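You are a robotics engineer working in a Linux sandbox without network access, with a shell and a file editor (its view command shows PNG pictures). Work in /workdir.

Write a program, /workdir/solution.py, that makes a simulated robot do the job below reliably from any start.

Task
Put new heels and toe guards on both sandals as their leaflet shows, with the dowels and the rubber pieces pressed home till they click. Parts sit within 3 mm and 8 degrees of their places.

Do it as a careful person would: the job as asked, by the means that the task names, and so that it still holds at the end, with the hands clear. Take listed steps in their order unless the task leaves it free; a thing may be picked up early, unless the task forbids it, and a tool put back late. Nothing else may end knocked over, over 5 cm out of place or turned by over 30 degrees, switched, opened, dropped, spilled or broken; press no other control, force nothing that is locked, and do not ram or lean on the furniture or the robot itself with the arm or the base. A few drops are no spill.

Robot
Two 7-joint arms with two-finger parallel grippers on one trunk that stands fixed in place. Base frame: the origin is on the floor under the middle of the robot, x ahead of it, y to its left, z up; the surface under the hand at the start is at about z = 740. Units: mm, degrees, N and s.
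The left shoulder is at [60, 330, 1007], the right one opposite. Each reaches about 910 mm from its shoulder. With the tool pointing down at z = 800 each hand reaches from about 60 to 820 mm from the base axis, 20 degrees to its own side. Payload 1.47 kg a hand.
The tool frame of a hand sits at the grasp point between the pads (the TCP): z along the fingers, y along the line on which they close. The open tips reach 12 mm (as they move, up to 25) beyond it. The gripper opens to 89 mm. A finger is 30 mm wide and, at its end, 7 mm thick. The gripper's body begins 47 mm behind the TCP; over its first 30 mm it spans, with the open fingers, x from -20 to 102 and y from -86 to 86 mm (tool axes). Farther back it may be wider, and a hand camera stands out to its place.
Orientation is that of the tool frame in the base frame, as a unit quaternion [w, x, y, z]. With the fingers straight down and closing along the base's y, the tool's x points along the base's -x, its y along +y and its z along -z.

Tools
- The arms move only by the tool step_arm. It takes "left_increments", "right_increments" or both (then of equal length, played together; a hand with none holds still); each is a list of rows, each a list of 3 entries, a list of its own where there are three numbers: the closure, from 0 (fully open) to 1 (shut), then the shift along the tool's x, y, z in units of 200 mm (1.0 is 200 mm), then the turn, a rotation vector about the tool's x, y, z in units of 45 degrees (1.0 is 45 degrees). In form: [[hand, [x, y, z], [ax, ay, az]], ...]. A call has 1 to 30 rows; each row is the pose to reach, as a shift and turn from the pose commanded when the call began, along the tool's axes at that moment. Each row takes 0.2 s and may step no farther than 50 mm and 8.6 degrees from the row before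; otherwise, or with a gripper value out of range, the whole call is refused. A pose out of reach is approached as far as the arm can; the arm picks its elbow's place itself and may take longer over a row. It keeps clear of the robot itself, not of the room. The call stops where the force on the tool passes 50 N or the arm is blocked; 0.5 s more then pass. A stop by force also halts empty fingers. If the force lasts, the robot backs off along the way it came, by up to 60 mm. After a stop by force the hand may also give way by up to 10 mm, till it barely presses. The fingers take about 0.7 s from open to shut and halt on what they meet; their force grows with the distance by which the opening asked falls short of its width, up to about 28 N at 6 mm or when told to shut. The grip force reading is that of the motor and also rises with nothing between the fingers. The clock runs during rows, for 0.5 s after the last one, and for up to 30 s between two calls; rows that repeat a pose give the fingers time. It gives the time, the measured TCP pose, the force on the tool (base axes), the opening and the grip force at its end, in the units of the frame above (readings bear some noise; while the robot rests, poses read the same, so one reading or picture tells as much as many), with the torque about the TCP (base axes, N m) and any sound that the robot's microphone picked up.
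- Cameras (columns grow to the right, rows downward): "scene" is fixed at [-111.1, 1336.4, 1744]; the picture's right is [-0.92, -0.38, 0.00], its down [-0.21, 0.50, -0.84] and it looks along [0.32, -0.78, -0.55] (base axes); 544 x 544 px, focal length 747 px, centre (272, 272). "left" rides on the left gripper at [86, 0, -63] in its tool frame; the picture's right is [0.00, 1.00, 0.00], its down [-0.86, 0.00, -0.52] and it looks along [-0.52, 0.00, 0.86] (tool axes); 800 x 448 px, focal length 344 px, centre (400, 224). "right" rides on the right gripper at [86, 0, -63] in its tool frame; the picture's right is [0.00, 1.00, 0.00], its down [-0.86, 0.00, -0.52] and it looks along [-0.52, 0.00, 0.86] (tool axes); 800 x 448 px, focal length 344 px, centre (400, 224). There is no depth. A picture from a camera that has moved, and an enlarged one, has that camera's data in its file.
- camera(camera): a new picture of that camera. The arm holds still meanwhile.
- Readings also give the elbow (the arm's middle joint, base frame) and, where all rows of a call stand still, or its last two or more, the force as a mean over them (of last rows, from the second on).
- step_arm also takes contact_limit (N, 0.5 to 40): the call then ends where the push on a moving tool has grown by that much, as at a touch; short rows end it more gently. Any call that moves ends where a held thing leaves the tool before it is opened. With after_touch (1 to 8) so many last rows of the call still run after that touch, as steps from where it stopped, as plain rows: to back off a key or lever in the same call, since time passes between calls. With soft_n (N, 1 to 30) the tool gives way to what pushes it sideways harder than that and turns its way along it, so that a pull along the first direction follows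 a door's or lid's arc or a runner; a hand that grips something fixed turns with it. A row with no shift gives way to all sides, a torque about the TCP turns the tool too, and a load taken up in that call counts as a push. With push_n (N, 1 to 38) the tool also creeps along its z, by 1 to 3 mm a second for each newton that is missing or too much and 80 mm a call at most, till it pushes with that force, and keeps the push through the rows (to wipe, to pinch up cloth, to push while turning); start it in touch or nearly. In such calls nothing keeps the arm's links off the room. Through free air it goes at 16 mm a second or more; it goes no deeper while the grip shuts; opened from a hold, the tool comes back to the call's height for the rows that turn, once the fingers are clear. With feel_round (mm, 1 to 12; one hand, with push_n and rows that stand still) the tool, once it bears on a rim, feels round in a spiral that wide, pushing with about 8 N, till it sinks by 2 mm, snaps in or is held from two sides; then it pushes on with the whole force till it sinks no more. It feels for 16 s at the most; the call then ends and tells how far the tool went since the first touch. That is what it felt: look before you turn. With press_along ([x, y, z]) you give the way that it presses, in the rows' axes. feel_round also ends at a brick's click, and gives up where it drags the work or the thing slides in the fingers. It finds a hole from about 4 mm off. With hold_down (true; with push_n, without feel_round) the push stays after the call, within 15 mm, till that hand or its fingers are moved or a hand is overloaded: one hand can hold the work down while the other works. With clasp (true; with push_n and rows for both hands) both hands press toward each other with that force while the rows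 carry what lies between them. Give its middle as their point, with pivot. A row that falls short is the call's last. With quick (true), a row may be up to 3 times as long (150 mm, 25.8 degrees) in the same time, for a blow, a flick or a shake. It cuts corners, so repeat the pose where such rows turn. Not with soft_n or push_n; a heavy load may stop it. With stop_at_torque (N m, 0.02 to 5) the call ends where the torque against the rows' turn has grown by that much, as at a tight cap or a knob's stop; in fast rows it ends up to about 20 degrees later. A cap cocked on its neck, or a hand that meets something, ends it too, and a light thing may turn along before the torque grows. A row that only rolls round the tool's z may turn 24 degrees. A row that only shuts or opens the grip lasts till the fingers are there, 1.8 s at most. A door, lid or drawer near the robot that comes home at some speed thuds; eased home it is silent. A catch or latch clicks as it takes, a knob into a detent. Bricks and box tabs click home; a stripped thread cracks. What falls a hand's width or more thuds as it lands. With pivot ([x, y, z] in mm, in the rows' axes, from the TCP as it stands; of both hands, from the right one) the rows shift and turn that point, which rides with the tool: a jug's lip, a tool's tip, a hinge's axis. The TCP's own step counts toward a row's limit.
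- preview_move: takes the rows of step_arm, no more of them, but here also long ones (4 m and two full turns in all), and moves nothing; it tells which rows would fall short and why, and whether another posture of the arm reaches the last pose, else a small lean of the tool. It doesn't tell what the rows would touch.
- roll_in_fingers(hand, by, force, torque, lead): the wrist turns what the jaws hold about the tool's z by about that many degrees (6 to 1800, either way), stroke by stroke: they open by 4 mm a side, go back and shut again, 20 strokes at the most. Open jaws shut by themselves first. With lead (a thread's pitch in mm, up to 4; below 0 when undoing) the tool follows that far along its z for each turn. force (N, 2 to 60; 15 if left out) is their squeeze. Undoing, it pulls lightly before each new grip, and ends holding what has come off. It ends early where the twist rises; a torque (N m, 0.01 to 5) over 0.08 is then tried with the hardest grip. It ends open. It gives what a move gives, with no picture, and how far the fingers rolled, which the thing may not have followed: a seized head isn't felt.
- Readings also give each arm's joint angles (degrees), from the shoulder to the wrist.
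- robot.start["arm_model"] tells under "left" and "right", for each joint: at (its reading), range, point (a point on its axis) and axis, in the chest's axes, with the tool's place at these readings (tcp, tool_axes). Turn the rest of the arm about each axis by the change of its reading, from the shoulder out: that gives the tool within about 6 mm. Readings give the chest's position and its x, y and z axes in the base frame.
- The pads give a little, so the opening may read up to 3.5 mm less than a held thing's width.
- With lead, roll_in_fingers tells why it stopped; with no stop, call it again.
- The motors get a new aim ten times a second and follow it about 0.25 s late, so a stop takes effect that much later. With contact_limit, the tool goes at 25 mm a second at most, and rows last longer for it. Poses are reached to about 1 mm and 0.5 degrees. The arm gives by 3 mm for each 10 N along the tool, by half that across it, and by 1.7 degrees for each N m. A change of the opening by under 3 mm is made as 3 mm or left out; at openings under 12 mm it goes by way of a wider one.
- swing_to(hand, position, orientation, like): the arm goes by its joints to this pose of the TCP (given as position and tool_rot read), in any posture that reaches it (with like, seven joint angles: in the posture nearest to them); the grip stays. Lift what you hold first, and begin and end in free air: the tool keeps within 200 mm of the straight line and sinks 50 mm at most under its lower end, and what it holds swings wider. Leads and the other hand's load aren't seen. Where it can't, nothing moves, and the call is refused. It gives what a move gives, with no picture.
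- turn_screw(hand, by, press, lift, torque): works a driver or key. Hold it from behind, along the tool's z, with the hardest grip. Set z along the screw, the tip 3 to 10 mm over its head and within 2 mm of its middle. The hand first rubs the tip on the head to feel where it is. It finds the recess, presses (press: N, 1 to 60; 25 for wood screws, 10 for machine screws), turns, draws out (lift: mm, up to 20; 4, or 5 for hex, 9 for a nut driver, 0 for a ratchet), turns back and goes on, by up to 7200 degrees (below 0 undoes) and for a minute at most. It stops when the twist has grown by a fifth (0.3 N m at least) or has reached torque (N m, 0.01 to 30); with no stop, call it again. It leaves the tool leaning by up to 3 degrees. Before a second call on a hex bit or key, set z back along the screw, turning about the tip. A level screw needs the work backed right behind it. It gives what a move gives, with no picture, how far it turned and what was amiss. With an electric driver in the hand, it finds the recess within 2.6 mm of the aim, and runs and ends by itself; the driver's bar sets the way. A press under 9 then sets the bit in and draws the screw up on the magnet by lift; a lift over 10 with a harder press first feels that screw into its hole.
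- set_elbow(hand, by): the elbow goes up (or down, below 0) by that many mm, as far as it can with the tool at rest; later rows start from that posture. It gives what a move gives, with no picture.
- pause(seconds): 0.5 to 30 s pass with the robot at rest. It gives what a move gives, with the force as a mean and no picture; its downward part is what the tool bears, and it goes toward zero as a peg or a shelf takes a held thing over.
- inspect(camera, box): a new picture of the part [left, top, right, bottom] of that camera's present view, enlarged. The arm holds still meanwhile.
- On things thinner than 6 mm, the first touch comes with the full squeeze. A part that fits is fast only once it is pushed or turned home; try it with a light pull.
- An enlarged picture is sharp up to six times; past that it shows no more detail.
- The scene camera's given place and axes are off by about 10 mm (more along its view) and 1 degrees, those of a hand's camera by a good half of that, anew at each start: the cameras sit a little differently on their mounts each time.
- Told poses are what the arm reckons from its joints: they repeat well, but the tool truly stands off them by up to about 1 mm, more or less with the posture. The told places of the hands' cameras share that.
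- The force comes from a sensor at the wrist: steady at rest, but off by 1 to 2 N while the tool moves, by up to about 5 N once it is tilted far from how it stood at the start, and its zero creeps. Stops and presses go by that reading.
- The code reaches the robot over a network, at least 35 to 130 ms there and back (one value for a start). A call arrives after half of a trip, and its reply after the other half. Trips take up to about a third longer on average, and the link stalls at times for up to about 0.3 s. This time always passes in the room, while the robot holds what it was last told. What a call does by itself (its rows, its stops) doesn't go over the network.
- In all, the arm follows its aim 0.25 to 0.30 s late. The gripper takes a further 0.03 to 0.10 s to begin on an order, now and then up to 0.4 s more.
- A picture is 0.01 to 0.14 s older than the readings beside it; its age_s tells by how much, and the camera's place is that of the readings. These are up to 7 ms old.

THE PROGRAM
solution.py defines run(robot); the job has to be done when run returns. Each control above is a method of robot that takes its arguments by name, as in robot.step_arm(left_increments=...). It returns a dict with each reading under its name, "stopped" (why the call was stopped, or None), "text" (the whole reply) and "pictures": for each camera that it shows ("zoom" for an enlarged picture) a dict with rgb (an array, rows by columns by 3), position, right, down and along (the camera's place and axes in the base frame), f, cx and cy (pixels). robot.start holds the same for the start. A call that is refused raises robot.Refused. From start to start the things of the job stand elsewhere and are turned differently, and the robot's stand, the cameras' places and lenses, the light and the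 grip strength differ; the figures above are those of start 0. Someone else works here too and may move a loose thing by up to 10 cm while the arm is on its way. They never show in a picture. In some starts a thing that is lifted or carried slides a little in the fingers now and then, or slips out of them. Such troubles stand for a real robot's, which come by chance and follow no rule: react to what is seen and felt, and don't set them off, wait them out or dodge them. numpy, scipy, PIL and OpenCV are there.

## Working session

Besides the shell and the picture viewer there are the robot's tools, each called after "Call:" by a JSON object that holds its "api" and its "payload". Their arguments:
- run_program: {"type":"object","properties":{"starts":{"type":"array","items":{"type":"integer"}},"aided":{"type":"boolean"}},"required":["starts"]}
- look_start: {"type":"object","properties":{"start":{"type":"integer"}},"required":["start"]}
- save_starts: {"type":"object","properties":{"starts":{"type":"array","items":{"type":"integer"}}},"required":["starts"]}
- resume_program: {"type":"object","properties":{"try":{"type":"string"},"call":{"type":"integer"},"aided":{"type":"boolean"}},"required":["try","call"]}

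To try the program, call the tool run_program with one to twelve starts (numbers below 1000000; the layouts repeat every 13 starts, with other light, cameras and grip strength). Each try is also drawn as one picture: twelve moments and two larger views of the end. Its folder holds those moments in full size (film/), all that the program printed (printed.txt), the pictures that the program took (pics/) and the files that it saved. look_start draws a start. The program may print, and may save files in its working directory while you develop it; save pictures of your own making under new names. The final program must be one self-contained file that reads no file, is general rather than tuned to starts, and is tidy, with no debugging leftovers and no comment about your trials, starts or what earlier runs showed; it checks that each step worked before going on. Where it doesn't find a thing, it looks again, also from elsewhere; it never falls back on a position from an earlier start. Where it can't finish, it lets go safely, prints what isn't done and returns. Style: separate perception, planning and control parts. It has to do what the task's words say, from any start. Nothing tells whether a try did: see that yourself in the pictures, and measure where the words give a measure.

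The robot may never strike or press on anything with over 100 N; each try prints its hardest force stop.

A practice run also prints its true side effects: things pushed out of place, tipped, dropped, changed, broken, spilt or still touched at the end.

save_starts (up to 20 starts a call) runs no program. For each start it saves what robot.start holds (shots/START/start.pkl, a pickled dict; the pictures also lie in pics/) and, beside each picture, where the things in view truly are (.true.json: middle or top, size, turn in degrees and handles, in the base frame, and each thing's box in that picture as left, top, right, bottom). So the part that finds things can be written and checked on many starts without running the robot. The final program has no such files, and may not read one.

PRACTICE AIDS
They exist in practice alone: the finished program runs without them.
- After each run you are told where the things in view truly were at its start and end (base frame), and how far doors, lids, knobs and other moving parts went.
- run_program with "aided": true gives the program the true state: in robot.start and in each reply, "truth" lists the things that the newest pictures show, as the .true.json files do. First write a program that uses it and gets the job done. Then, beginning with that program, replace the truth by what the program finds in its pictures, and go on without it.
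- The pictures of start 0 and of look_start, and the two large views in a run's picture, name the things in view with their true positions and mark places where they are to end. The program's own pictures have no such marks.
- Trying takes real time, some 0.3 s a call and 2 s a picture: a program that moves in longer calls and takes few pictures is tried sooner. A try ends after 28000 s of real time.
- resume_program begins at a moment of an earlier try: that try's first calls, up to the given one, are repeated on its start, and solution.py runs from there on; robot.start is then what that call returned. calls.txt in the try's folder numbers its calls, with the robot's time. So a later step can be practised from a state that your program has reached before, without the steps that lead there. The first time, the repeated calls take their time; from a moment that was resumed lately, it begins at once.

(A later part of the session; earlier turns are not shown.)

```bash
cd /workdir && sed -n 330,630p src/c_planning.py
```

```text
        facing = heading(site @ inverse(plan.held)) - yaw_of(site)
        targets = [site @ turn(z=yaw - facing) for yaw in (90, 270)]
    costs = [plan.cost + placing_cost(bench, plan, target, solids) for target in targets]
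    return plan._replace(target=targets[int(np.argmin(costs))], cost=min(costs))


def plan_transfer(bench, arms, part, site, limit=ROUGH):
    """The best plan to bring the part to the site in one grasp; None if there is none that costs under the limit."""
    solids = bench.solids(but=part)
    best = None
    for grasp in grasps_of(part.kind):
        for plan in pick_options(bench, arms, part, grasp, solids) if grasp.cost < limit else ():
            plan = plan_placing(bench, plan, part.kind, site, solids) if plan.cost < limit else plan
            if plan.cost < limit:
                best, limit = plan, plan.cost - 0.01
    return best


def upright_hold(kind, held):
    """The part's pose in the tool's axes if the hand can set it down right side up like that; else None."""
    for pose in same_poses(kind, held):
        if lean_of(inverse(pose)) < STEEPEST:
            return pose
    return None


def plan_rescue(bench, arms, part, look_ahead=True):
    """The best plan to pick up a part that lies badly, so that it can be set right; None if there is none."""
    solids = bench.solids(but=part)
    best, limit = None, np.inf
    for grasp in grasps_from_above(part):
        detour = 3.0 * (upright_hold(part.kind, grasp.held) is None)
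        for plan in pick_options(bench, arms, part, grasp, solids) if grasp.cost + detour < limit else ():
            cost = plan.cost + detour
            if cost < limit and detour and look_ahead and not plan_handover(arms, plan, part.kind):
                cost += 5.0  # it can only be laid elsewhere as it hangs
            if cost < limit:
                best, limit = plan._replace(cost=cost), cost - 0.3
    return best


@lru_cache(maxsize=None)
def fingertip_poses():
    """Poses of the shut hand, the upright ones first, with the middle of its lowest face or edge at the origin."""
    end = at_height(rectangle(-FINGER_HALF_WIDTH, FINGER_HALF_WIDTH, -7, 7), finger_reach(0))
    leans = [(0.0, 0.0)] + [lean for angle in (12.0, 24.0, 36.0, 48.0) for lean in circle(angle, count=12)]
    poses = [turn(*lean) @ turn(z=yaw) @ DOWN for lean, yaw in product(leans, range(0, 360, 15))]
    return [shift(*-np.average(carry(pose, end), 0, np.exp(-carry(pose, end)[:, 2]))) @ pose for pose in poses]


def touch_from_above(tool, solid):
    """The pose, straight over or under this one, in which the shut fingers touch the solid."""
    points = hand_points(0)
    tips = carry(tool, points[points[:, 2] > finger_reach(0) - 12.0])
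    return shift(z=(solid.top_at(tips) - tips[:, 2]).max(initial=-1000.0)) @ tool


def pinning_poses(thing):
    """The poses in which the finger tips press on a thing near its middle and well within its rim."""
    solid, ticks = thing.solid, np.arange(-26.0, 26.5)
    spots = grid(ticks, ticks, 0.0).reshape(-1, 3) + thing.middle
    spots = spots[np.all([solid.top_at(spots + step) > -np.inf for step in at_height(circle(4.3, count=8), 0)], axis=0)]
    spots = sorted(thinned(spots, 18.0), key=lambda spot: np.linalg.norm(spot - thing.middle))
    return [touch_from_above(shift(*spot) @ pose, solid) for pose in fingertip_poses() for spot in spots]


def pushing_poses(thing, direction):
    """The poses in which the finger tips stand close behind a thing, square to the way that it is to go."""
    solid, spokes, poses = thing.solid, thing.surface - thing.middle, []
    rear = thing.middle + (spokes @ direction).min() * direction + (0, 0, spokes[:, 2].min() + 3.5)
    for pose, aside, back in product(fingertip_poses(), (0.0, -9.0, 9.0), (3.0, 6.0, 10.0)):
        if abs(np.dot(pose[:3, 0], direction)) < 0.3:
            tool = shift(*rear + aside * np.cross(direction, (0, 0, 1)) - back * direction) @ pose
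            poses += [tool] if touch_from_above(tool, solid)[2, 3] < tool[2, 3] - 1.0 else []
    return poses


def strokes(bench, arms, thing):
    """Yields the ways for finger tips to move a thing: (direction, downward force, arms and poses that get at it).

    Flat wood follows a finger that presses on it; rubber and dowels have to be pushed.
    """
    def within_reach(tools):
        return [(arm, tool) for tool in tools if bench.clearance(tool, 0, solids) > 2.0
                for arm in arms if arm.reach.strain(tool, raised_to(tool, bench.travel_z)) < 1.0]

    solids = bench.solids(but=thing)
    pinning = within_reach(pinning_poses(thing)) if thing.kind in (LIFT, BLOCK, RACK) else []
    for angle in range(0, 360, 90 if thing.kind is DOWEL else 30):
        direction = turn(z=azimuth(thing.pose[:3, 2 if thing.kind is DOWEL else 0]) + angle)[:3, 0]
        yield (direction, 6.0, pinning) if pinning else (direction, 0.0, within_reach(pushing_poses(thing, direction)))


def drags_of(bench, arms, thing, longest):
    """Yields the drags by which a thing can be moved without its meeting another."""
    def is_free(arm, tool, way):
        stages = [shift(*share * way) @ tool for share in (1.0, 0.67, 0.33)]
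        return (not any(poses_agree(tool, snag, 8.0, 20.0) for snag in bench.snags)
                and arm.reach.strain(stages[0]) < 1.0 and all(bench.clearance(at, 0, solids) > 2.0 for at in stages))

    solids = bench.solids(but=thing)
    barriers = [Solid(carry(bench.stand, body)) for body in POSTS + [PLATE]]
    barriers += [other.solid for other in bench.loose if other is not thing]
    surface = thing.surface
    margins = [min(barrier.distance(surface), 1.0) - 1.5 for barrier in barriers]
    for direction, force, touches in strokes(bench, arms, thing):
        for length in np.arange(12.0, longest + 1.0, 12.0):
            way = length * direction
            if any(barrier.distance(surface + way) < margin for barrier, margin in zip(barriers, margins)):
                break
            touches = list(dropwhile(lambda touch: not is_free(*touch, way), touches))
            for arm, tool in touches[:1]:
                yield Drag(arm, tool, thing, way, force, 0.04 * length + 0.03 * lean_of(tool))


def plan_drag(bench, arms, part):
    """How finger tips move a part, or else the dowels' block beside it, so that a hand can take it; or None."""
    racks = [] if bench.rack_moved else [rack for rack in bench.spare(RACK) if gap(rack.pose, part.pose) < 130.0]
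    for thing, longest in [(part, 72.0)] + [(rack, 24.0) for rack in racks]:
        options = []
        for drag in drags_of(bench, arms, thing, longest):
            if thing is part or np.dot(drag.way, thing.middle - part.middle) > 0:
                after, moved = copy(bench), Part(thing.kind, shift(*drag.way) @ thing.pose)
                after.loose = [moved if other is thing else other for other in bench.loose]
                plan = plan_rescue(after, arms, moved if thing is part else part, look_ahead=False)
                options += [drag._replace(cost=drag.cost + plan.cost)] if plan else []
        if options:
            return min(options, key=lambda drag: drag.cost)
    return None


def plan_recovery(bench, arms, part):
    """The plan to pick up a part that lies badly, or a drag that has to come first; None if there is neither."""
    plan = plan_rescue(bench, arms, part)
    return plan if plan and plan.cost < 16.0 else plan_drag(bench, arms, part) or plan


def plan_laying(bench, arms, plan, kind, site):
    """The pose on a free spot beside the stand in which to leave the part that the plan holds.

    It goes right side up, and where it can be taken well, if that can be done; or else as it hangs.
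    """
    def effort(spot):
        return gap(spot, plan.arm.aim) + 0.3 * abs(plan.arm.reach.roll(spot @ lie @ inverse(plan.held)) - 180.0)

    def is_handy(spot):
        return held is None or plan_transfer(bench, arms, Part(kind, spot), site, ROUGH - 1.0) is not None

    solids = bench.solids()
    held = upright_hold(kind, plan.held)
    lie = placed_at(DOWN @ plan.held, (0, 0, 0)) if held is None else inverse(held) @ plan.held
    lie = shift(z=-carry(lie, kind.shape.corners)[:, 2].min()) @ lie
    surface = carry(lie, skin(kind.shape.corners, 8.0))
    spots = [bench.stand @ shift(x, side * y, -SEAT_HEIGHT) @ turn(z=yaw)
             for x in range(-130, 171, 25) for y in (185, 205, 165) for side in (1, -1) for yaw in (0, 180, 90, 270)]
    for choosy, spot in product((True, False), sorted(spots, key=effort)):
        if (min(solid.distance(carry(spot, surface)) for solid in solids) > (15.0 if choosy else 6.0)
                and placing_cost(bench, plan, spot @ lie, solids) < 1.0 and (not choosy or is_handy(spot))):
            return spot @ lie
    raise Trouble("there is no free spot for the %s" % kind.name)


def standby_pose(arm, tool):
    """Where a hand waits, fingers down, before and after it leans over to meet the other."""
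    return tool_pose((tool[0, 3], STANDBY_Y * arm.sign, tool[2, 3] + 20.0), heading(tool))


def meeting_cost(arm, tool):
    standby = standby_pose(arm, tool)
    roll = abs(arm.reach.roll(standby) - 180.0 - 65.0 * arm.sign * (lean_of(tool) / 90.0) ** 2)
    if lean_of(tool) > 100.0 or roll > 150.0 or arm.reach.slack(tool) < 20.0 or arm.reach.span(tool) < 220.0:
        return np.inf
    return arm.reach.strain(standby) + 0.03 * lean_of(tool) + 0.02 * max(roll - 80.0, 0.0)


@lru_cache(maxsize=64)
def swept_hand(width, opening):
    """Points on the hand as it holds something, and as it comes or goes with its fingers open."""
    on_its_way = [hand_points(round(opening)) - (0, 0, back) for back in (0, 12, 30, PARTING)]
    return np.vstack([hand_points(round(width))] + on_its_way)


def plan_handover(arms, plan, kind):
    """How the other hand takes over, by its upper side, the part that the plan holds; None if it cannot."""
    giver, taker = sorted(arms, key=lambda arm: arm is not plan.arm)
    giving_hand = KDTree(swept_hand(plan.width, plan.width + 14))
    meeting = shift(*MEETING) @ shift(z=TABLE_Z)
    best, limit = None, np.inf
    for grasp, held in product(grasps_of(kind), same_poses(kind, plan.held)):
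        taking, opening = held @ inverse(grasp.held), min(grasp.width + 18, FULL_OPENING)
        if grasp.cost + 1.5 > limit or tilt_of(taking) < 60.0:
            continue
        for spacing in (40, 1):  # a few of the points mostly tell already that there is no room
            points = carry(taking, swept_hand(grasp.width, opening)[::spacing])
            room = giving_hand.query(points, distance_upper_bound=12.0)[0].min()
            if room <= 5.0:
                break
        if room <= 5.0:
            continue
        facing = turn(*swing(taking[:3, 2] - (0, 0, 1), (0, giver.sign, 0))) @ shift(*-carry(held, kind.shape.middle))
        for angle in range(0, 360, 15):
            giving = meeting @ turn(y=angle) @ facing
            strain = meeting_cost(giver, giving) + meeting_cost(taker, giving @ taking)
            cost = grasp.cost + crowding(room - 2.0) + 0.3 * strain
            if cost < limit:
                best = Handover(giving, giving @ taking, Plan(taker, grasp.held, grasp.width, opening, None, cost))
                limit = cost
    return best


def hidden_share(points, eye, solids):
    return np.any([solid.hides(eye, points) for solid in solids], axis=0).mean()


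def look_pose(bench, plan, part):
    """A pose over the grasp that is well clear of everything and from which the part shows."""
    solids = bench.solids(but=part)
    tool = part.pose @ inverse(plan.held)
    rim = carry(part.pose, part.kind.shape.corners)
    rim = rim[rim[:, 2] > part.middle[2]]
    for back, height in product((0, 40, 80), range(70, 180, 15)):
        pose = shift(z=height) @ tool @ shift(-back)
        eye = place_of(pose @ plan.arm.mount)
        if (hidden_share(rim, eye, solids) < 0.2
                and plan.arm.reach.strain(pose) < np.inf
                and min(bench.clearance(placed_at(tool, place), plan.opening, solids)
                        for place in (place_of(pose), (*tool[:2, 3], pose[2, 3]))) > 12.0):
            return pose
    return raised_to(tool, bench.travel_z)


def plan_press(bench, arms, point, opening):
    """The arm and pose with which the finger tips best press down on the point; parted tips stand side by side."""
    solids = bench.solids()
    yaws = (90, 270) if opening else (0, 90, 180, 270)
    options = []
    for arm, yaw, pitch in product(arms, yaws, (0, 10, -10, 20, -20, 30, -30)):
        tool = tool_pose(point, yaw, pitch) @ shift(-FINGER_HALF_WIDTH * np.sign(pitch), 0, -finger_reach(opening))
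        turning = arm.reach.turning(arm.aim, tool)
        cost = arm.reach.strain(tool, raised_to(tool, bench.travel_z)) + 0.1 * abs(pitch) + 0.002 * turning
        options.append((cost + 0.5 * arms.index(arm), arm, tool))
    for cost, arm, tool in sorted(options, key=lambda option: option[0]):
        if cost < np.inf and bench.clearance(shift(z=6.0) @ tool, opening, solids) > 2.5:
            return arm, tool
    raise Trouble("no hand can press there")


def plan_view(bench, arms, point):
    """The arm and pose with which a camera best looks straight down from the point; None if none can."""
    solids = bench.solids()
    options = []
    for arm, yaw in product(arms, (0, 90, 180, 270)):
        tool = looking_down(point, yaw)
        turning = arm.reach.turning(arm.aim, tool)
        cost = arm.reach.strain(tool) + arm.reach.crossing(tool) + 0.002 * turning + 0.5 * arms.index(arm)
        if cost < np.inf and bench.clearance(tool, FULL_OPENING, solids) >= 20.0:
            options.append((cost, arm, tool))
    return min(options, key=lambda option: option[0])[1:] if options else None


def plan_close_looks(bench, arms, point, offset_yaw):
    """An arm and two poses from which it sees what lies at the point, closely and from two sides; None if none does."""
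    solids = bench.solids()
    rim = point + at_height(circle(18.0, count=12), 8.0)
    pairs = []
    for arm in arms:
        options = []
        for yaw, aside in product(np.arange(0, 360, 30) + offset_yaw, (0.0, 50.0)):
            tool = tool_pose(point, yaw, -5.0) @ shift(-aside)
            tool = raised_to(shift(z=120.0) @ tool, bench.table_z + 165.0)
            eye = place_of(tool @ arm.mount)
            cost = arm.reach.strain(tool) + arm.reach.crossing(tool) + 0.01 * aside
            if cost < np.inf and bench.clearance(tool, FULL_OPENING, solids) > 12.0:
                options.append((cost + 8.0 * hidden_share(rim, eye, solids), eye, tool))
        for (cost, eye, tool), (other_cost, other_eye, other) in product(options, repeat=2):
            narrow = max(35.0 - angle_between(eye - point, other_eye - point), 0.0)
            turning = arm.reach.turning(arm.aim, tool) + arm.reach.turning(tool, other)
            pairs.append((cost + other_cost + 0.3 * narrow + 0.002 * turning + arms.index(arm), arm, (tool, other)))
    return min(pairs, key=lambda pair: pair[0])[1:] if pairs else None


def plan_rack_look(bench, arms, rack):
    """The arm and pose from which the dowels in their block show side by side."""
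    solids = bench.solids()
    options = []
    for arm, side, askew in product(arms, (90, -90), (0, 20, -20)):
        yaw = yaw_of(rack.pose) + side + askew
        tool = tool_pose(rack.middle + (0, 0, 130), yaw, 10.0)
        cost = arm.reach.strain(tool) + 0.01 * abs(wrap(yaw)) + 0.02 * abs(askew) + 0.5 * arms.index(arm)
        if cost < np.inf and bench.clearance(tool, FULL_OPENING, solids) > 10.0:
            options.append((cost, arm, tool))
    if not options:
        raise Trouble("no camera gets to the dowels' block")
    return min(options, key=lambda option: option[0])[1:]
```

```bash
cd /workdir && cat src/d_control.py
```

```text
# =============================================================================
# Control
# =============================================================================

class Arm:
    """One arm with its gripper and camera. It keeps track of the pose last commanded, its aim."""

    SIDEWAYS_GIVE = 0.3  # mm for each N

    def __init__(self, robot, side, readings):
        self.robot, self.side, self.readings = robot, side, readings
        self.sign = 1 if side == "left" else -1
        self.reach = Reach(robot.start["arm_model"][side], robot.start["chest position"])
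        self.aim = self.pose
        self.closure = 1.0 - min(self.opening / FULL_OPENING, 1.0)
        self.held_width = None
        self.load = None  # the part in the fingers, with its pose in the tool's axes
        self.sounds = []
        self.mount = MOUNT
        self.stand = None
        self.idle_force = self.force

    @property
    def pose(self):
        w, x, y, z = self.readings[self.side + "_tool_rot"]
        pose = shift(*self.readings[self.side + "_position"])
        pose[:3, :3] = Rotation.from_quat([x, y, z, w]).as_matrix()
        return pose

    @property
    def force(self):
        return np.array(self.readings[self.side + "_wrist_force"], float)

    @property
    def push(self):
        return (self.force - self.idle_force)[2]

    @property
    def opening(self):
        return float(self.readings[self.side + "_grip_width"])

    @property
    def joints(self):
        return self.readings[self.side + "_joint angles"]

    def _path(self, start, goal, step):
        """Poses on the straight way to the goal; the wrist rolls the way round that keeps it within its range."""
        (yaw0, lean0), (yaw1, lean1) = yaw_and_lean(start), yaw_and_lean(goal)
        present = 180.0 + self.sign * self.joints[6]
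        rolled = present + wrap(self.reach.roll(self.aim) - present) if start is self.aim else self.reach.roll(start)
        sweep = wrap(self.reach.bearing(goal) - self.reach.bearing(start))
        roll = wrap(yaw1 - yaw0)
        if abs(roll) > 20.0 or not -20.0 < rolled + roll - sweep < 380.0:
            roll = self.reach.roll(goal) - rolled + sweep
        way, tipping = place_of(goal) - place_of(start), lean1 - lean0
        count = int(max(np.linalg.norm(way) / step, np.hypot(roll, np.linalg.norm(tipping)) / 7.0)) + 1
        return [shift(*(place_of(start) + t * way)) @ turn(z=yaw0 + t * roll) @ turn(*(lean0 + t * tipping)) @ DOWN
                for t in np.arange(1, count + 1) / count]

    def _order(self, control, **arguments):
        """Calls on the robot and takes in its reply. Tells whether the call ran to its end."""
        try:
            reply = control(**arguments)
        except self.robot.Refused as refusal:
            self.aim = self.pose
            raise OutOfReach(refusal) from None
        self.readings.update(reply)
        self.sounds += [line for line in reply["text"].splitlines() if line.startswith("heard")]
        if self.held_width and (self.opening < 0.5 * self.held_width or "left the tool" in (reply["stopped"] or "")):
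            self.ask_opening(self.held_width + 8.0)
            self.aim = self.pose
            raise Slipped(place_of(self.pose))
        return not reply["stopped"]

    def _play(self, poses, **options):
        """One call of step_arm. Tells whether it ran to its end."""
        start, back = self.aim, inverse(self.aim)
        rows = [[self.closure, (place_of(back @ pose) / 200).tolist(), (rotation_vector(back @ pose) / 45).tolist()]
                for pose in poses]
        self.aim = poses[-1]
        if self._order(self.robot.step_arm, **{self.side + "_increments": rows}, **options):
            return True
        way = place_of(poses[-1]) - place_of(start)
        done = np.dot(place_of(self.pose) - place_of(start), way) / max(np.dot(way, way), 1e-6)
        on_line = placed_at(start, place_of(start) + done * way)
        self.aim = on_line if poses_agree(on_line, self.pose, 1.5, 1.0) else self.pose
        return False

    def raise_elbow(self):
        """Brings the elbow back up where it has wandered off to the side on the arm's ways."""
        across = turn(z=self.reach.bearing(self.aim))[:3, 1]
        for _ in range(3):
            if abs(np.dot(self.readings[self.side + "_elbow"] - self.reach.shoulder, across)) > 75.0:
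                self._order(self.robot.set_elbow, hand=self.side, by=300)
                note("ELBOW", self.joints, _six(inverse(self.aim) @ self.pose))

    def swing(self, goal):
        """Goes by its joints to a pose high in free air, in its plainest posture."""
        joints = [-self.sign * self.reach.bearing(goal), 0, 0, 110, 0, 75, self.sign * (self.reach.roll(goal) - 180)]
        x, y, z, w = Rotation.from_matrix(goal[:3, :3]).as_quat().tolist()
        self._order(self.robot.swing_to, hand=self.side, position=place_of(goal).tolist(), orientation=[w, x, y, z],
                    like=[float(angle) for angle in joints])
        note("SWING", _six(inverse(goal) @ self.pose), self.joints)
        self.aim = goal if poses_agree(goal, self.pose, 2.0, 1.5) else self.pose
        self.idle_force = self.force

    def move(self, *goals, step=40.0, rest=0, touch=None):
        """Goes straight from goal to goal and rests for so many rows. Tells whether it got to the last.

        With touch it goes only till the push has grown by so many N.
        """
        path = [pose for start, goal in zip((self.aim,) + goals, goals) for pose in self._path(start, goal, step)]
        calls = [path[k:k + 22] for k in range(0, len(path), 22)]
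        calls[-1] += [path[-1]] * rest
        options = {} if touch is None else {"contact_limit": touch}
        return all(self._play(poses, **options) for poses in calls)

    def go(self, *goals, step=40.0, rest=4):
        """Goes through free air and makes sure that it has got there."""
        for _ in range(3):
            if not self.move(*goals, step=step, rest=rest) or np.linalg.norm(self.force - self.idle_force) > 6.0:
                raise Trouble("the %s hand met something on its way" % self.side)
            if not poses_agree(self.pose, goals[-1], 1.5, 1.0):
                self._play([self.aim] * 3)
            if poses_agree(self.pose, goals[-1], 2.0, 1.5):
                self.idle_force = self.force
                return
            note("SHORT", _six(inverse(goals[-1]) @ self.pose), self.joints)
            self.aim, goals = self.pose, goals[-1:]
        raise OutOfReach("the %s hand does not get to %s" % (self.side, np.round(place_of(goals[-1]))))

    def travel(self, goal, z, rest=4):
        """Goes up to the height z, across and down to the goal; it repeats the corners so as not to cut them."""
        over, onto = raised_to(self.aim, z), raised_to(goal, z)
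        slacks = [self.reach.slack(pose) for pose in [over] + self._path(over, onto, 40.0)]
        too_far = min(slacks) < min(slacks[0], slacks[-1], 25.0) - 3.0
        detour = [self.reach.drawn_in(pose, 40.0 - min(slacks)) for pose in (over, onto) if too_far]
        try:
            self.go(over, over, *detour, onto, onto, goal, rest=rest)
        except OutOfReach:
            self.aim = self.pose
            self.move(raised_to(self.aim, z), self.aloft(self.aim))
            self.swing(self.aloft(goal))
            self.go(onto, onto, goal, rest=rest)
        self.raise_elbow()

    def aloft(self, tool):
        """A pose like the tool's that is high in free air and well within reach."""
        high = raised_to(tool, TABLE_Z + SWING_HEIGHT)
        return self.reach.drawn_in(high, max(60.0 - self.reach.slack(high), 0.0))

    def ask_opening(self, opening):
        """The fingers go to this opening with the next move."""
        self.held_width = self.load = None
        self.closure = float(np.clip(1.0 - opening / FULL_OPENING, 0.0, 1.0))

    def set_opening(self, opening):
        self.ask_opening(opening)
        self._play([self.aim])

    def grip(self, width, opening):
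        """Shuts the fingers on a thing of about this width, or else opens them again."""
        self.set_opening(width - 11.0 if width > 20.0 else 0.0)  # empty fingers reach lower as they shut
        found = self.opening
        if not 0.94 * width - 4.2 < found < width + 3.0:
            self.set_opening(opening)
            raise Trouble("the fingers shut to %.1f mm, not to %.1f" % (found, width))
        self.held_width, self.closure = found, 1.0

    def let_go(self, play=10.0):
        self.set_opening(self.opening + play)

    def leave_load(self):
        """Lowers what it holds till that rests on something, and lets go."""
        lowest = carry(self.pose @ self.load.pose, self.load.kind.shape.corners)[:, 2].min()
        self.move(shift(z=TABLE_Z - 3.0 - lowest) @ self.pose, step=5.0, touch=3.0)
        self.let_go()
        self.rise(60.0)

    def _lower(self, line, step):
        """One step down the vertical through the pose. Tells whether the arm could follow.

        The arm strays as it gives under a load; the step undoes that, but yields to a push from the side.
        """
        unforced = shift(*-self.SIDEWAYS_GIVE * (self.force - self.idle_force)[:2]) @ self.pose
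        stray = 0.8 * (line[:2, 3] - unforced[:2, 3])
        twist = 0.6 * rotation_vector(line @ inverse(self.pose))
        aim = placed_at(turn(*twist) @ self.aim, place_of(self.aim) + (*stray, -step))
        return self.move(aim) and self.pose[2, 3] - aim[2, 3] < 5.0 + 1.2 * self.push

    def press(self, line, limit, depth, step=2.0):
        """Pushes down the vertical through the pose, till a click, the limit of force or that depth under it."""
        while not self.clicked and self.push < limit and self.height_over(line) > -depth:
            if not self._lower(line, step):
                return
        if self.clicked and self.push < limit:
            self._lower(line, 2.0)

    def draw(self, line, way, force):
        """Goes the way from the pose, bearing down with that force, till it gets there or meets something."""
        count = int(np.linalg.norm(way) / 13.0) + 1
        self.sounds.clear()
        for stage in range(count):
            if force:
                self.press(shift(*way * stage / count) @ line, force, 5.0, step=1.0)
            if not self.move(shift(*way / count) @ self.aim, step=4.0, touch=9.0):
                break

    def height_over(self, pose):
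        return self.pose[2, 3] - pose[2, 3]

    def ease(self, line):
        """Takes the load off, on the vertical through the pose."""
        self.move(placed_at(line, (*line[:2, 3], self.pose[2, 3] + 0.3)), step=4.0, rest=1)

    def rise(self, by):
        """Goes straight up from wherever it is, whatever it has touched."""
        self.move(shift(z=by) @ self.pose, step=12.0)
        self.idle_force = self.force

    @property
    def clicked(self):
        return any("snap" in sound or "click" in sound for sound in self.sounds)

    def look(self):
        picture = self.robot.camera(camera=self.side)["pictures"][self.side]
        return View(picture, place_of(self.pose), self.opening, self.mount)


class Crew:
    """The two arms, which take turns over the stand."""

    def __init__(self, robot):
        readings = dict(robot.start)
        self.left, self.right = [Arm(robot, side, readings) for side in ("left", "right")]
        self.working = None

    @property
    def arms(self):
        """Both arms, the working one first."""
        return [self.right, self.left] if self.working is self.right else [self.left, self.right]

    def park(self, arm):
        rest = tool_pose((450, 500 * arm.sign, 1020), heading(arm.aim))
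        if arm.reach.strain(rest) > 0:
            rest = tool_pose(place_of(rest), arm.reach.bearing(rest) + np.clip(arm.reach.roll(arm.aim), 45, 315))
        if not poses_agree(arm.aim, rest, 2.0, 2.0):
            arm.travel(rest, rest[2, 3], rest=0)

    def use(self, arm):
        """Gives this arm the room over the stand."""
        if arm is not self.working:
            self.park(self.right if arm is self.left else self.left)
            self.working = arm

    def hand_over(self, giver, handover):
        """The other hand takes the part from the giver in the air."""
        plan, taker = handover.plan, handover.plan.arm
        self.working = None
        taker.ask_opening(plan.opening)
        for arm, tool in ((giver, handover.giving), (taker, handover.taking)):
            arm.travel(standby_pose(arm, tool), tool[2, 3], rest=0)
        taker.go(handover.taking @ shift(z=-PARTING), rest=0)
        giver.go(handover.giving @ shift(z=-PARTING), handover.giving, step=25.0)
        arrived = taker.move(handover.taking, step=5.0, touch=4.0)
        if not (arrived or poses_agree(taker.pose, handover.taking, 2.5, 3.0)):
            raise Trouble("the hands are in each other's way")
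        giver.move(giver.aim)
        taker.grip(plan.width, plan.opening)
        taker.load = Part(giver.load.kind, plan.held)
        giver.let_go(14.0)
        self.straighten(giver)
        self.straighten(taker)

    def straighten(self, arm):
        """Draws a hand that has met the other one back, and turns its fingers down again."""
        arm.move(arm.aim @ shift(z=-PARTING * (abs(arm.aim[1, 3]) < 60.0)), step=15.0)
        arm.idle_force = arm.force
        arm.go(standby_pose(arm, placed_at(arm.aim, (*MEETING[:2], TABLE_Z + MEETING[2]))), rest=0)
        arm.raise_elbow()

    def disengage(self):
        """Takes the hands out of whatever they were at when a step failed."""
        for arm in sorted(self.arms, key=lambda arm: arm.load is not None):
            if arm.load is None:
                arm.move(arm.aim, rest=2)
            if arm.aim[2, 3] < TABLE_Z + TRAVEL_HEIGHT:
                arm.rise(min(60.0, TABLE_Z + TRAVEL_HEIGHT - arm.aim[2, 3]))
            elif self.working is None and abs(arm.aim[1, 3]) < STANDBY_Y - 5.0:
                self.straighten(arm)
```

```bash
cd /workdir && cat src/e_scout.py
```

```text
# =============================================================================
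# Finding things
# =============================================================================

VANTAGES = list(product((-110.0, 30.0, 160.0), (-180.0, 0.0, 190.0)))  # on the stand's axes
ROUND_VIEWS = ((0, 15, 0), (0, -15, 40), (90, -10, -50), (180, 10, -30), (180, -25, 40), (270, -10, 50))


class Scout:
    """Moves the hands' cameras about and keeps the picture of the bench up to date."""

    def __init__(self, robot, crew):
        self.robot, self.crew = robot, crew
        self.bench = None
        self.close_looks = 0

    def use(self, arm):
        """Gives this arm the room, and goes by the stand as its camera has measured it."""
        self.crew.use(arm)
        if arm.stand is not None:
            self.bench.stand = arm.stand

    def locate_stand(self):
        for arm in self.crew.arms:
            view = View(self.robot.start["pictures"][arm.side], place_of(arm.pose), arm.opening, MOUNT)
            stand = find_stand(view, TABLE_Z)
            if stand is not None:
                return stand
        return self.search_stand()

    def search_stand(self):
        for x, y in product((400, 500, 300), (0, -120, 120)):
            arm = self.crew.left if y > 0 else self.crew.right
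            self.crew.use(arm)
            arm.travel(looking_down((x, y, TABLE_Z + 380), 0), TABLE_Z + SWING_HEIGHT)
            stand = find_stand(arm.look(), TABLE_Z)
            if stand is not None:
                return stand
        raise Trouble("the sandals' stand is not to be seen")

    def calibrate(self, arm):
        """Looks at the heel holes from all sides to learn where the camera sits and the stand stands."""
        self.crew.use(arm)
        for turned in (0, 15, -15):
            sightings = []
            for yaw, pitch, aside in ROUND_VIEWS:
                tool = tool_pose(place_of(self.bench.stand), (yaw + turned * (yaw > 0)) * arm.sign, pitch)
                arm.go(tool @ shift(0, aside * arm.sign, -120))
                view = arm.look()
                sightings.append((view, find_holes(view, self.bench.stand, 35.0)))
            if sum(bool(holes) for _, holes in sightings) >= 5:
                mount, stand, misfit = calibrate(sightings, self.bench.stand)
                note("CAL", arm.side, [len(h) for _, h in sightings], _six(inverse(MOUNT) @ mount), _six(stand), misfit)
                if misfit < 0.4:
                    arm.mount, arm.stand, self.bench.stand = mount, stand, stand
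                    return
            self.bench.stand = self.search_stand()
            self.crew.use(arm)
        raise Trouble("the %s camera does not show the heel holes clearly" % arm.side)

    def look_from(self, arm, tool):
        self.use(arm)
        arm.ask_opening(FULL_OPENING)
        arm.travel(tool, self.bench.travel_z)
        return arm.look()

    def on_stand(self, x, y, height):
        """The point at this height over the table, for a place given on the stand's axes."""
        return carry(self.bench.stand, (x, y, height - SEAT_HEIGHT))

    def take_stock(self, view, kinds, middle, reach):
        """Brings the list of loose things up to date for the area that reaches so far in x and y from the middle."""
        bench = self.bench
        area = (middle[0] - reach[0], middle[0] + reach[0], middle[1] - reach[1], middle[1] + reach[1])
        for kind in kinds:
            fits = find_loose(view, kind, bench.table_z, area, bench.fixed_solids())
            beliefs = [(fit.support, Part(kind, fit.pose)) for fit in fits]
            for part in bench.spare(kind):
                if all(gap(part.pose, fit.pose) > 25 for fit in fits):
                    missed = np.all(np.abs(part.middle - middle)[:2] < reach) and view.shows(part.middle[None])[0]
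                    beliefs.append((0.75 if missed else 0.85, part))
            beliefs.sort(key=lambda belief: -belief[0])
            bench.forget(kind)
            bench.loose += [part for _, part in beliefs[:bench.unfitted(kind)]]
            note("STOCK", kind.name, [(np.round(_six(f.pose)[[0, 1, 5]], 1).tolist(), round(f.support, 2)) for f in fits], len(beliefs))

    def survey_side(self, arm):
        view = self.look_from(arm, looking_down(self.on_stand(50, 180 * arm.sign, 300), 270 * arm.sign))
        self.take_stock(view, FLAT_KINDS, self.on_stand(50, 200 * arm.sign, 0), (250, 100))
        return view

    def survey_dowels(self):
        """Finds the dowels' block, and looks which of its holes hold a dowel."""
        bench = self.bench
        bench.forget(RACK, DOWEL)
        for x, y in [(-110, 0)] + VANTAGES:
            point = self.on_stand(x, y, 280)
            if x < 0 and y == 0:
                outlook = self.crew.left, looking_down(point, 0)
            else:
                outlook = plan_view(bench, self.crew.arms, point)
            if outlook:
                self.take_stock(self.look_from(*outlook), [RACK], point, (110, 160))
            if bench.spare(RACK):
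                break
        for rack in bench.spare(RACK):
            view = self.look_from(*plan_rack_look(bench, self.crew.arms, rack))
            fits = find_dowels(view, rack.pose)
            note("DOWELS", [round(f.support, 2) for f in fits])
            bench.loose += [Part(DOWEL, slot) for slot, fit in zip(slots_of(rack.pose), fits) if fit.support > 0.5]

    def get_bearings(self):
        self.bench = Bench(self.locate_stand())
        views = []
        for arm in (self.crew.right, self.crew.left):
            self.calibrate(arm)
            views.append(self.survey_side(arm))
        self.bench.leaflet = find_leaflet(views, self.bench.stand)
        self.bench.tape = find_tape(views[1], self.bench.stand)
        note("LEAFLET", _six(self.bench.leaflet), "tape", self.bench.tape)
        self.survey_dowels()

    def look_closely(self, point):
        """Views of the point from two sides, and each time from others; none if no camera gets there."""
        self.close_looks += 1
        arm, tools = plan_close_looks(self.bench, self.crew.arms, point, 11.0 * self.close_looks) or (None, ())
        return [self.look_from(arm, tool) for tool in tools]

    def informed(self, view):
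        """The view with all that is known of what stands in it."""
        return view.behind(self.bench.solids()).knowing(self.bench.loose + self.bench.fitted)

    def examine(self, kind, point):
        """The fit, from close by, of a part of this kind that may lie at the point and is not on the list yet."""
        bench = self.bench
        views = [self.informed(view) for view in self.look_closely(point)]
        if not views:
            return NO_FIT
        fit = fit_fallen(views, kind, point, bench.table_points(15.0))
        part = bench.settled(kind, fit.pose)
        note("EXAMINE", kind.name, point, part.middle, "tilt", tilt_of(part.pose), fit.support, not bench.has_room_for(part), False)
        if not bench.has_room_for(part):
            return NO_FIT
        return Fit(part.pose, fit.support - 0.1 * bench.is_beyond_tape(part.middle))

    def leads(self, kind, start):
        """Yields the places where a part of this kind may lie, looking first round the start, then all over."""
        bench = self.bench
        points = [self.on_stand(x, y, 300) for x, y in VANTAGES]
        points.sort(key=lambda point: np.linalg.norm((point - start)[:2]))
        known = [part.middle for part in bench.loose + bench.fitted if part.kind is not RACK]
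        leads = []
        followed = []
        for number, point in enumerate([np.r_[start[:2], points[0][2]]] + points):
            outlook = plan_view(bench, self.crew.arms, point)
            if outlook:
                view = self.look_from(*outlook)
                if number == 0:
                    others = [other for other in FLAT_KINDS + (RACK,) if other is not kind]
                    self.take_stock(view, others, point, (130, 130))
                for fit in spot_fallen(self.informed(view), kind, bench.tiles(), bench.table_points(15.0)):
                    middle = carry(fit.pose, kind.shape.middle)
                    doubt = 0.0005 * np.linalg.norm((middle - start)[:2]) + 0.1 * bench.is_beyond_tape(middle)
                    if all(view.seeming_gap(middle, other) > 10.0 for other in known):
                        leads.append((fit.support - doubt, middle))
            for _ in range(2):
                leads = [lead for lead in leads
                         if all(np.linalg.norm((lead[1] - other) * (1, 1, 0.3)) > 14.0 for other in followed)]
                promise, middle = max(leads, key=lambda lead: lead[0], default=(0.0, None))
                note("LEAD", number, promise, middle)
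                if promise > max(0.55 - 0.05 * number, 0.3):
                    followed.append(middle)
                    yield middle

    def search(self, kind, start):
        """Looks for a part of this kind that is not where it should be, and adds the best find to the list."""
        bench = self.bench
        if kind is DOWEL:
            self.survey_dowels()
        best = NO_FIT
        needed = {TIP: 0.575, DOWEL: 0.55}.get(kind, 0.52)  # shadows and edges mimic a dark or a thin part more easily
        for point in self.leads(kind, start) if bench.misses(kind) else ():
            best = max(best, self.examine(kind, point), key=lambda fit: fit.support)
            if best.support > needed + 0.08:
                break
        if best.support > needed:
            bench.loose.append(Part(kind, best.pose))

    def sight(self, view, part):
        """The part as it lies now; None if it is gone from there."""
        bench, kind = self.bench, part.kind
        view = view.behind(bench.solids(but=part))
        if bench.is_ready(part) and kind is DOWEL:
            fit, needed = fit_standing_dowel(view, part.pose, RACK.height - RACK_FLOOR, 3.0), 0.5
            fit = Fit(placed_at(part.pose, (*carry(fit.pose, (0, 0, 45))[:2], part.pose[2, 3])), fit.support)
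        elif bench.is_ready(part):
            fit, needed = fit_either_way(view, kind, placed_at(part.pose, (*part.pose[:2, 3], bench.table_z))), 0.6
        else:
            level = shift(*part.middle)
            fit, needed = fit_shape(view, kind.shape, part.pose, (1.5, 1.5, 0.2, 0, 0, 2), 2.0, level), 0.4
        note("SIGHT", kind.name, _six(fit.pose), fit.support)
        return Part(kind, fit.pose) if fit.support > needed else None
```

```bash
cd /workdir && cat src/f_job.py
```

```text
# =============================================================================
# The job
# =============================================================================

STEPS = [(DOWEL, y) for y in HOLE_PLACES[:, 1]] + [(kind, y) for kind in FLAT_KINDS for y in SANDAL_Y]
NUDGES = ((0, 0), (0, 0), (0, 1.3), (0, -1.3), (1.3, 0), (-1.3, 0))
ATTEMPTS = 12
ASKEW = 3.5  # a part that lies farther off its site is not on its dowels or pins


class Job:
    def __init__(self, robot):
        self.crew = Crew(robot)
        self.scout = Scout(robot, self.crew)
        self.left_over = list(STEPS)
        self.last_seen = None  # where a part was before it went missing

    @property
    def bench(self):
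        return self.scout.bench

    # ----- getting a part into the hand

    def choose(self, kind, site):
        """The part to take next and the plan for it; one that lies badly is seen to first."""
        bench, arms = self.bench, self.crew.arms
        ready = [part for part in bench.spare(kind) if bench.is_ready(part)]
        for part in bench.spare(kind):
            plan = part not in ready and plan_recovery(bench, arms, part)
            if plan:
                return plan, part
        for planner in (partial(plan_transfer, site=site), plan_recovery):
            options = [(plan, part) for part in ready for plan in [planner(bench, arms, part)] if plan]
            if options:
                return min(options, key=lambda option: option[0].cost + 0.4 * arms.index(option[0].arm))
        raise NotToBeHad("no %s is to be seen where a hand can take it" % kind.name)

    def take(self, plan, part):
        """Looks once more at the part and picks it up."""
        bench, arm = self.bench, plan.arm
        self.scout.use(arm)
        arm.ask_opening(plan.opening)
        arm.travel(look_pose(bench, plan, part), bench.travel_z)
        found = self.scout.sight(arm.look(), part)
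        bench.loose.remove(part)
        self.last_seen = part.middle
        if found is None:
            raise Trouble("the %s is no longer where it was" % part.kind.name)
        if not poses_agree(found.pose, part.pose, 15.0, 30.0):
            bench.loose.append(found)
            raise Trouble("the %s lies otherwise than it seemed" % part.kind.name)
        tool = found.pose @ inverse(plan.held)
        bench.snags.append(tool)
        before = shift(*40.0 * way_in(tool)) @ tool
        arm.go(raised_to(before, arm.aim[2, 3]), rest=0)
        if not arm.move(before, tool, step=5.0, touch=4.0) and arm.height_over(tool) > 2.0:
            raise Trouble("something is in the fingers' way to the %s" % part.kind.name)
        arm.grip(plan.width, plan.opening)
        arm.load = Part(part.kind, inverse(arm.pose) @ found.pose)
        self.last_seen = None
        aside = way_out(bench, found, tool, plan.width)
        if aside is not None:
            note("ASIDE", aside)
            arm.move(shift(z=aside[2]) @ tool, shift(*aside) @ tool, step=4.0, touch=5.0)
        arm.go(shift(z=25.0) @ arm.aim, step=10.0, rest=0)
        bench.snags.pop()

    def drag(self, drag, part):
        """Moves a part, or what stands beside it, with the finger tips; the part has to be looked for again then."""
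        bench, arm = self.bench, drag.arm
        note("DRAG", drag.thing.kind.name, arm.side, part.middle, yaw_and_lean(drag.tool), drag.way, drag.force, drag.cost)
        bench.snags.append(drag.tool)
        bench.loose.remove(part)
        self.last_seen = part.middle
        self.scout.use(arm)
        arm.ask_opening(0.0)
        arm.travel(raised_to(drag.tool, bench.table_z + 160.0), bench.travel_z)
        if not arm.move(drag.tool, step=5.0, touch=3.0) and arm.height_over(drag.tool) > 4.0:
            raise Trouble("something is in the fingers' way to the %s" % drag.thing.kind.name)
        bench.rack_moved |= drag.thing.kind is RACK
        arm.draw(drag.tool, drag.way, drag.force)
        drag.thing.pose = shift(*drag.way) @ drag.thing.pose
        self.last_seen = part.middle
        arm.rise(bench.table_z + 160.0 - arm.pose[2, 3])

    def hold_of(self, arm):
        """Looks how the part sits in the fingers, and gives that as a plan without a target."""
        arm.go(raised_to(arm.aim, self.bench.table_z + 170.0))
        fit = fit_held(arm.look(), arm.load.kind, arm.load.pose)
        note("HOLD", _six(inverse(arm.load.pose) @ fit.pose), fit.support)
        if fit.support > 0.45:
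            arm.load.pose = fit.pose
        return Plan(arm, arm.load.pose, arm.held_width, None, None, 0.0)

    def set_right(self, arm):
        """Gets the part in the fingers right side up if it can, by way of the other hand. Returns the hold on it."""
        kind, hold = arm.load.kind, self.hold_of(arm)
        handover = upright_hold(kind, hold.held) is None and plan_handover(self.crew.arms, hold, kind)
        if handover:
            note("HANDOVER", arm.side, yaw_and_lean(handover.giving), yaw_and_lean(handover.taking), handover.plan.width, handover.plan.cost)
            self.crew.hand_over(arm, handover)
            hold = self.hold_of(handover.plan.arm)
            self.scout.use(hold.arm)
        held = upright_hold(kind, hold.held)
        hold.arm.load.pose = hold.held if held is None else held
        return hold._replace(held=hold.arm.load.pose)

    def lay_down(self, hold, site):
        """Leaves the part in the fingers on a free spot of the table."""
        arm, kind = hold.arm, hold.arm.load.kind
        self.scout.use(arm)
        target = plan_laying(self.bench, self.crew.arms, hold, kind, site)
        note("LAY", _six(target))
        tool = target @ inverse(hold.held)
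        arm.travel(shift(z=50.0) @ tool, tool[2, 3] + CARRYING_HEIGHT, rest=0)
        arm.move(shift(z=-6.0) @ tool, step=5.0, touch=3.0)
        arm.ease(tool)
        arm.let_go()
        part = Part(kind, target)
        if self.bench.is_ready(part):
            self.bench.loose.append(part)
        else:
            self.last_seen = part.middle
        arm.rise(50.0)

    def fetch(self, kind, site):
        """Takes a part and returns the plan for it; or None if it could only be moved to be taken better."""
        if self.bench.misses(kind) and (self.last_seen is not None or not self.bench.spare(kind)):
            self.scout.search(kind, place_of(site) if self.last_seen is None else self.last_seen)
        self.last_seen = None
        plan, part = self.choose(kind, site)
        if isinstance(plan, Drag):
            self.drag(plan, part)
            return None
        note("PLAN", kind.name, plan.arm.side, part.middle, yaw_and_lean(part.pose @ inverse(plan.held)), plan.width, plan.cost, plan.target is None)
        self.take(plan, part)
        if plan.target is not None:
            return plan
        hold = self.set_right(plan.arm)
        if kind is DOWEL and upright_hold(kind, hold.held) is not None:
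            plan = plan_placing(self.bench, hold, kind, site, self.bench.solids())
            if plan.cost < np.inf:
                return plan
        self.lay_down(hold, site)
        return None

    # ----- putting it in its place

    def aim_at(self, view, kind, y):
        """Where a part of this kind has to enter, from the hole, dowels or pins that the view shows."""
        site = self.bench.site(kind, y)
        if kind is DOWEL:
            return fit_hole(view, site)
        if kind is GUARD:
            return fit_pins(view, site)
        hidden = DOWEL_LENGTH - kind.entry
        fits = [fit_standing_dowel(view, self.bench.site(DOWEL, y + side * HOLE_Y), hidden, 4.0) for side in (1, -1)]
        tops = [top_of(fit.pose) for fit in fits]
        note("TOPS", [carry(inverse(site), top).round(2).tolist() for top in tops], [round(f.support, 2) for f in fits])
        pose = shift(*np.mean(tops, 0)[:2], site[2, 3]) @ turn(z=azimuth(tops[0] - tops[1]) - 90.0)
        return Fit(pose, min(fit.support for fit in fits))

    def line_up(self, arm, spin, y):
        """Looks at the part in the fingers and at its place. Returns how it is held and where it has to go."""
        kind = arm.load.kind
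        site = self.bench.site(kind, y)
        tool = site @ spin @ inverse(arm.load.pose)
        back = turn(z=heading(tool))[:3, 0] * (15.0 if kind is DOWEL else 45.0)
        stance = shift(*back) @ shift(z=DOWEL_LENGTH + 20.0 if kind is DOWEL else kind.entry + 25.0) @ tool
        arm.travel(stance, stance[2, 3] + (5.0 if gap(arm.aim, tool) > 20.0 else 0.0))
        view = arm.look()
        grip = fit_held(view, kind, arm.load.pose)
        target = self.aim_at(view.behind([Part(kind, view.tool @ grip.pose).solid]), kind, y)
        note("HELD", _six(inverse(arm.load.pose) @ grip.pose), grip.support, "TARGET", _six(inverse(site) @ target.pose), target.support)
        if not poses_agree(grip.pose, arm.load.pose, 3.0, 4.0):
            arm.load.pose = grip.pose
        return grip.pose, target.pose if target.support > 0.55 else site

    def enter(self, arm, tool):
        """Lowers the part into its hole or onto its dowels or pins. Tells whether it went in."""
        kind = arm.load.kind
        inside = max(kind.entry - 8.0, 0.0)
        arm.go(raised_to(tool, arm.aim[2, 3]), shift(z=kind.entry + 12.0) @ tool, step=15.0, rest=2)
        arm.sounds.clear()
        note("GOAL", _six(tool), "entry z", tool[2, 3] + kind.entry)
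        arm.move(shift(z=inside) @ tool, step=3.0, touch=3.0)
        touched = arm.height_over(tool)
        arm.press(tool, 7.0, 6.0 if kind in RUBBER_KINDS else -inside - 1.0, step=1.5)
        height = arm.height_over(tool)
        note("ENTER", kind.name, touched, height, arm.push)
        if kind is DOWEL:  # it sinks a little under a light push once it is in the hole
            return height < max(touched - 2.2, inside + 1.0)
        return arm.clicked or -1.5 < height < inside + 4.5

    def push_on(self, arm, held, tool):
        """Pushes the part down as far as the fingers' grip allows. Tells whether it is safe to let go."""
        kind = arm.load.kind
        if not kind.clicks:
            arm.move(shift(z=-2.0) @ tool, step=3.0, touch=4.0)
            arm.press(tool, 18.0, -1.5)
        else:
            arm.press(tool, 26.0, 2.5)
        note("END", arm.clicked, arm.height_over(tool), arm.push)
        home = arm.clicked if kind.clicks else abs(arm.height_over(tool)) < 1.6
        arm.ease(tool)
        if home:
            return True
        view = arm.look()
        x, y, z = place_of(view.tool @ fit_held(view, kind, held).pose) - place_of(tool @ held)
        note("UNSURE", x, y, z)
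        return np.hypot(x, y) < 3.5 and z < (7.5 if kind is DOWEL else 4.8)

    def set_on(self, arm, spin, y):
        """Puts the part in the fingers in its place and lets go. Tells whether it clicked."""
        kind = arm.load.kind
        sag = 0.0  # a picture tells distance poorly: by so much the part hangs lower than it seems
        for nudge in NUDGES:
            held, target = self.line_up(arm, spin, y)
            sight = carry(held, kind.shape.middle) - place_of(arm.mount)
            held = shift(*sag * sight / -np.dot(arm.aim[2, :3], sight)) @ held
            tool = target @ shift(*nudge) @ spin @ inverse(held)
            if self.enter(arm, tool):
                if kind in HEEL_KINDS:  # the dowels have play and follow
                    tool = self.bench.site(kind, y) @ spin @ inverse(held)
                if self.push_on(arm, held, tool):
                    arm.let_go()
                    arm.rise(55.0)
                    return arm.clicked
            elif abs(arm.height_over(tool) - kind.entry - 0.5) > 1.3:
                sag = np.clip(sag + arm.height_over(tool) - kind.entry - 0.5, -6.0, 6.0)
            note("BLOCKED", arm.height_over(tool), arm.force - arm.idle_force, sag)
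            arm.ease(tool)
            arm.rise(max(kind.entry - arm.height_over(tool), 0.0) + 15.0)
        raise Trouble("the %s does not go on" % kind.name)

    def inspect(self, views, kind, y):
        """How far, sideways and in height, the views show a part off its site; None if they show none there."""
        site = self.bench.site(kind, y)
        fit = max((fit_on_site(view, kind, site) for view in views), key=lambda fit: fit.support, default=NO_FIT)
        note("INSPECT", kind.name, _six(inverse(site) @ fit.pose), fit.support)
        height = fit.pose[2, 3] - site[2, 3]
        return (gap(fit.pose, site), height) if fit.support > 0.6 and height > -2.0 else None

    def press_home(self, kind, y):
        """Presses on the part with the finger tips, and makes sure that it ends at its height."""
        top = carry(self.bench.site(kind, y), (0, 0, kind.height))
        opening = 0.0 if kind.clicks else 20.0
        arm, tool = plan_press(self.bench, self.crew.arms, top, opening)
        self.scout.use(arm)
        arm.ask_opening(opening)
        arm.travel(shift(z=kind.entry + 15.0) @ tool, top[2] + kind.entry + 45.0)
        arm.sounds.clear()
        note("PRESS", _six(tool))
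        arm.move(shift(z=-3.0) @ tool, step=3.0, touch=3.0)
        arm.press(tool, 38.0 if kind.clicks else 20.0, 3.5, step=3.0)
        height = arm.height_over(tool)
        note("END", arm.clicked, height, arm.push)
        arm.ease(tool)
        arm.rise(kind.entry + 30.0)
        if not (arm.clicked or abs(height) < 2.2):
            raise Trouble("the %s is %.1f mm off its height" % (kind.name, height))

    # ----- the steps

    def clear_hands(self, site):
        """Frees the hands after a step has failed."""
        self.crew.disengage()
        for arm in self.crew.arms:
            try:
                if arm.load is not None:
                    self.lay_down(self.hold_of(arm), site)
            finally:
                if arm.load is not None:
                    self.last_seen = carry(arm.pose @ arm.load.pose, arm.load.kind.shape.middle)
                    arm.leave_load()

    def fell_into_place(self, kind, y):
        """Tells whether the part that has slipped came down on its site; if so it is pressed home."""
        site = self.bench.site(kind, y)
        if gap(shift(*self.last_seen), site) > 35.0:
            return False
        off = self.inspect(self.scout.look_closely(carry(site, (0, 0, kind.height))), kind, y)
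        if off is None or off[0] > ASKEW:
            return False
        self.press_home(kind, y)
        return True

    def attempt(self, kind, y):
        """One go at putting a part in its place. Tells whether it is there now."""
        site = self.bench.site(kind, y)
        plan = self.fetch(kind, site)
        if plan is None:
            return False
        clicked = self.set_on(plan.arm, placed_at(inverse(site) @ plan.target, (0, 0, 0)), y)
        self.last_seen = place_of(site)
        off = self.inspect([plan.arm.look()], kind, y)
        if off and (clicked if kind.clicks else off[1] < 2.5 and off[0] < ASKEW):
            return True
        if off and off[0] > ASKEW:
            raise Trouble("the %s lies askew" % kind.name)
        self.press_home(kind, y)
        return True

    def fit(self, kind, y):
        """Puts a part in its place, whatever happens on the way. Tells whether that was done."""
        site = self.bench.site(kind, y)
        attempts, mishap = ATTEMPTS, None
        while attempts > 0:
            attempts -= 1
            try:
                if mishap:
                    self.clear_hands(site)
                if (isinstance(mishap, Slipped) and self.fell_into_place(kind, y)) or self.attempt(kind, y):
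                    self.bench.fitted.append(Part(kind, site))
                    self.last_seen = None
                    return True
                mishap = None
            except SETBACKS as trouble:
                note("TROUBLE", repr(trouble))
                print("%s: %s" % (name_of(kind, y), trouble))
                mishap = trouble
                if isinstance(trouble, Slipped):
                    self.last_seen = trouble.place
                if isinstance(trouble, NotToBeHad):
                    self.bench.forget(kind)
                    attempts -= ATTEMPTS // 3
                checkpoint(self)
        self.clear_hands(site)
        self.last_seen = None
        return False

    def has_to_wait(self, kind, y):
        """Tells whether something that belongs under the part is not on yet."""
        earlier = self.left_over[:self.left_over.index((kind, y))]
        return kind in HEEL_KINDS and any(other_y * y > 0 for _, other_y in earlier)

    def work(self):
        """Goes through the steps that are left, in the leaflet's order."""
        for kind, y in list(self.left_over):
            checkpoint(self)
            if not self.has_to_wait(kind, y) and self.fit(kind, y):
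                self.left_over.remove((kind, y))

    def review(self):
        """Makes sure, by a last look and in doubt by touch, that the rubber pieces are still home."""
        bench = self.bench
        outlook = plan_view(bench, self.crew.arms, self.scout.on_stand(85, 0, 330))
        views = [self.scout.look_from(*outlook)] if outlook else []
        for kind, y in product(RUBBER_KINDS, SANDAL_Y):
            off = self.inspect(views, kind, y)
            if (kind, y) in self.left_over or (off and off[0] < ASKEW and off[1] < 3.5):
                continue
            try:
                self.press_home(kind, y)
            except Trouble as trouble:
                print("%s: %s" % (name_of(kind, y), trouble))
                self.crew.disengage()
                site = bench.site(kind, y)
                bench.fitted = [part for part in bench.fitted if part.kind is not kind or gap(part.pose, site) > 25.0]
                self.left_over.append((kind, y))

    def withdraw(self):
        """Leaves the hands empty and clear of everything."""
        steps = [] if self.bench is None else [partial(self.clear_hands, self.bench.stand)]
        for step in steps + [partial(self.crew.park, arm) for arm in self.crew.arms]:
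            try:
                step()
            except SETBACKS as trouble:
                print(trouble)


def name_of(kind, y):
    return "%s on the %s sandal" % (kind.name, "left" if y > 0 else "right")


def run(robot):
    job = Job(robot)
    try:
        job.scout.get_bearings()
        job.work()
        job.review()
        job.work()
    except SETBACKS as trouble:
        print(trouble)
    job.withdraw()
    print("Not done: " + ", ".join(name_of(*step) for step in job.left_over) if job.left_over else "All parts are on.")
```

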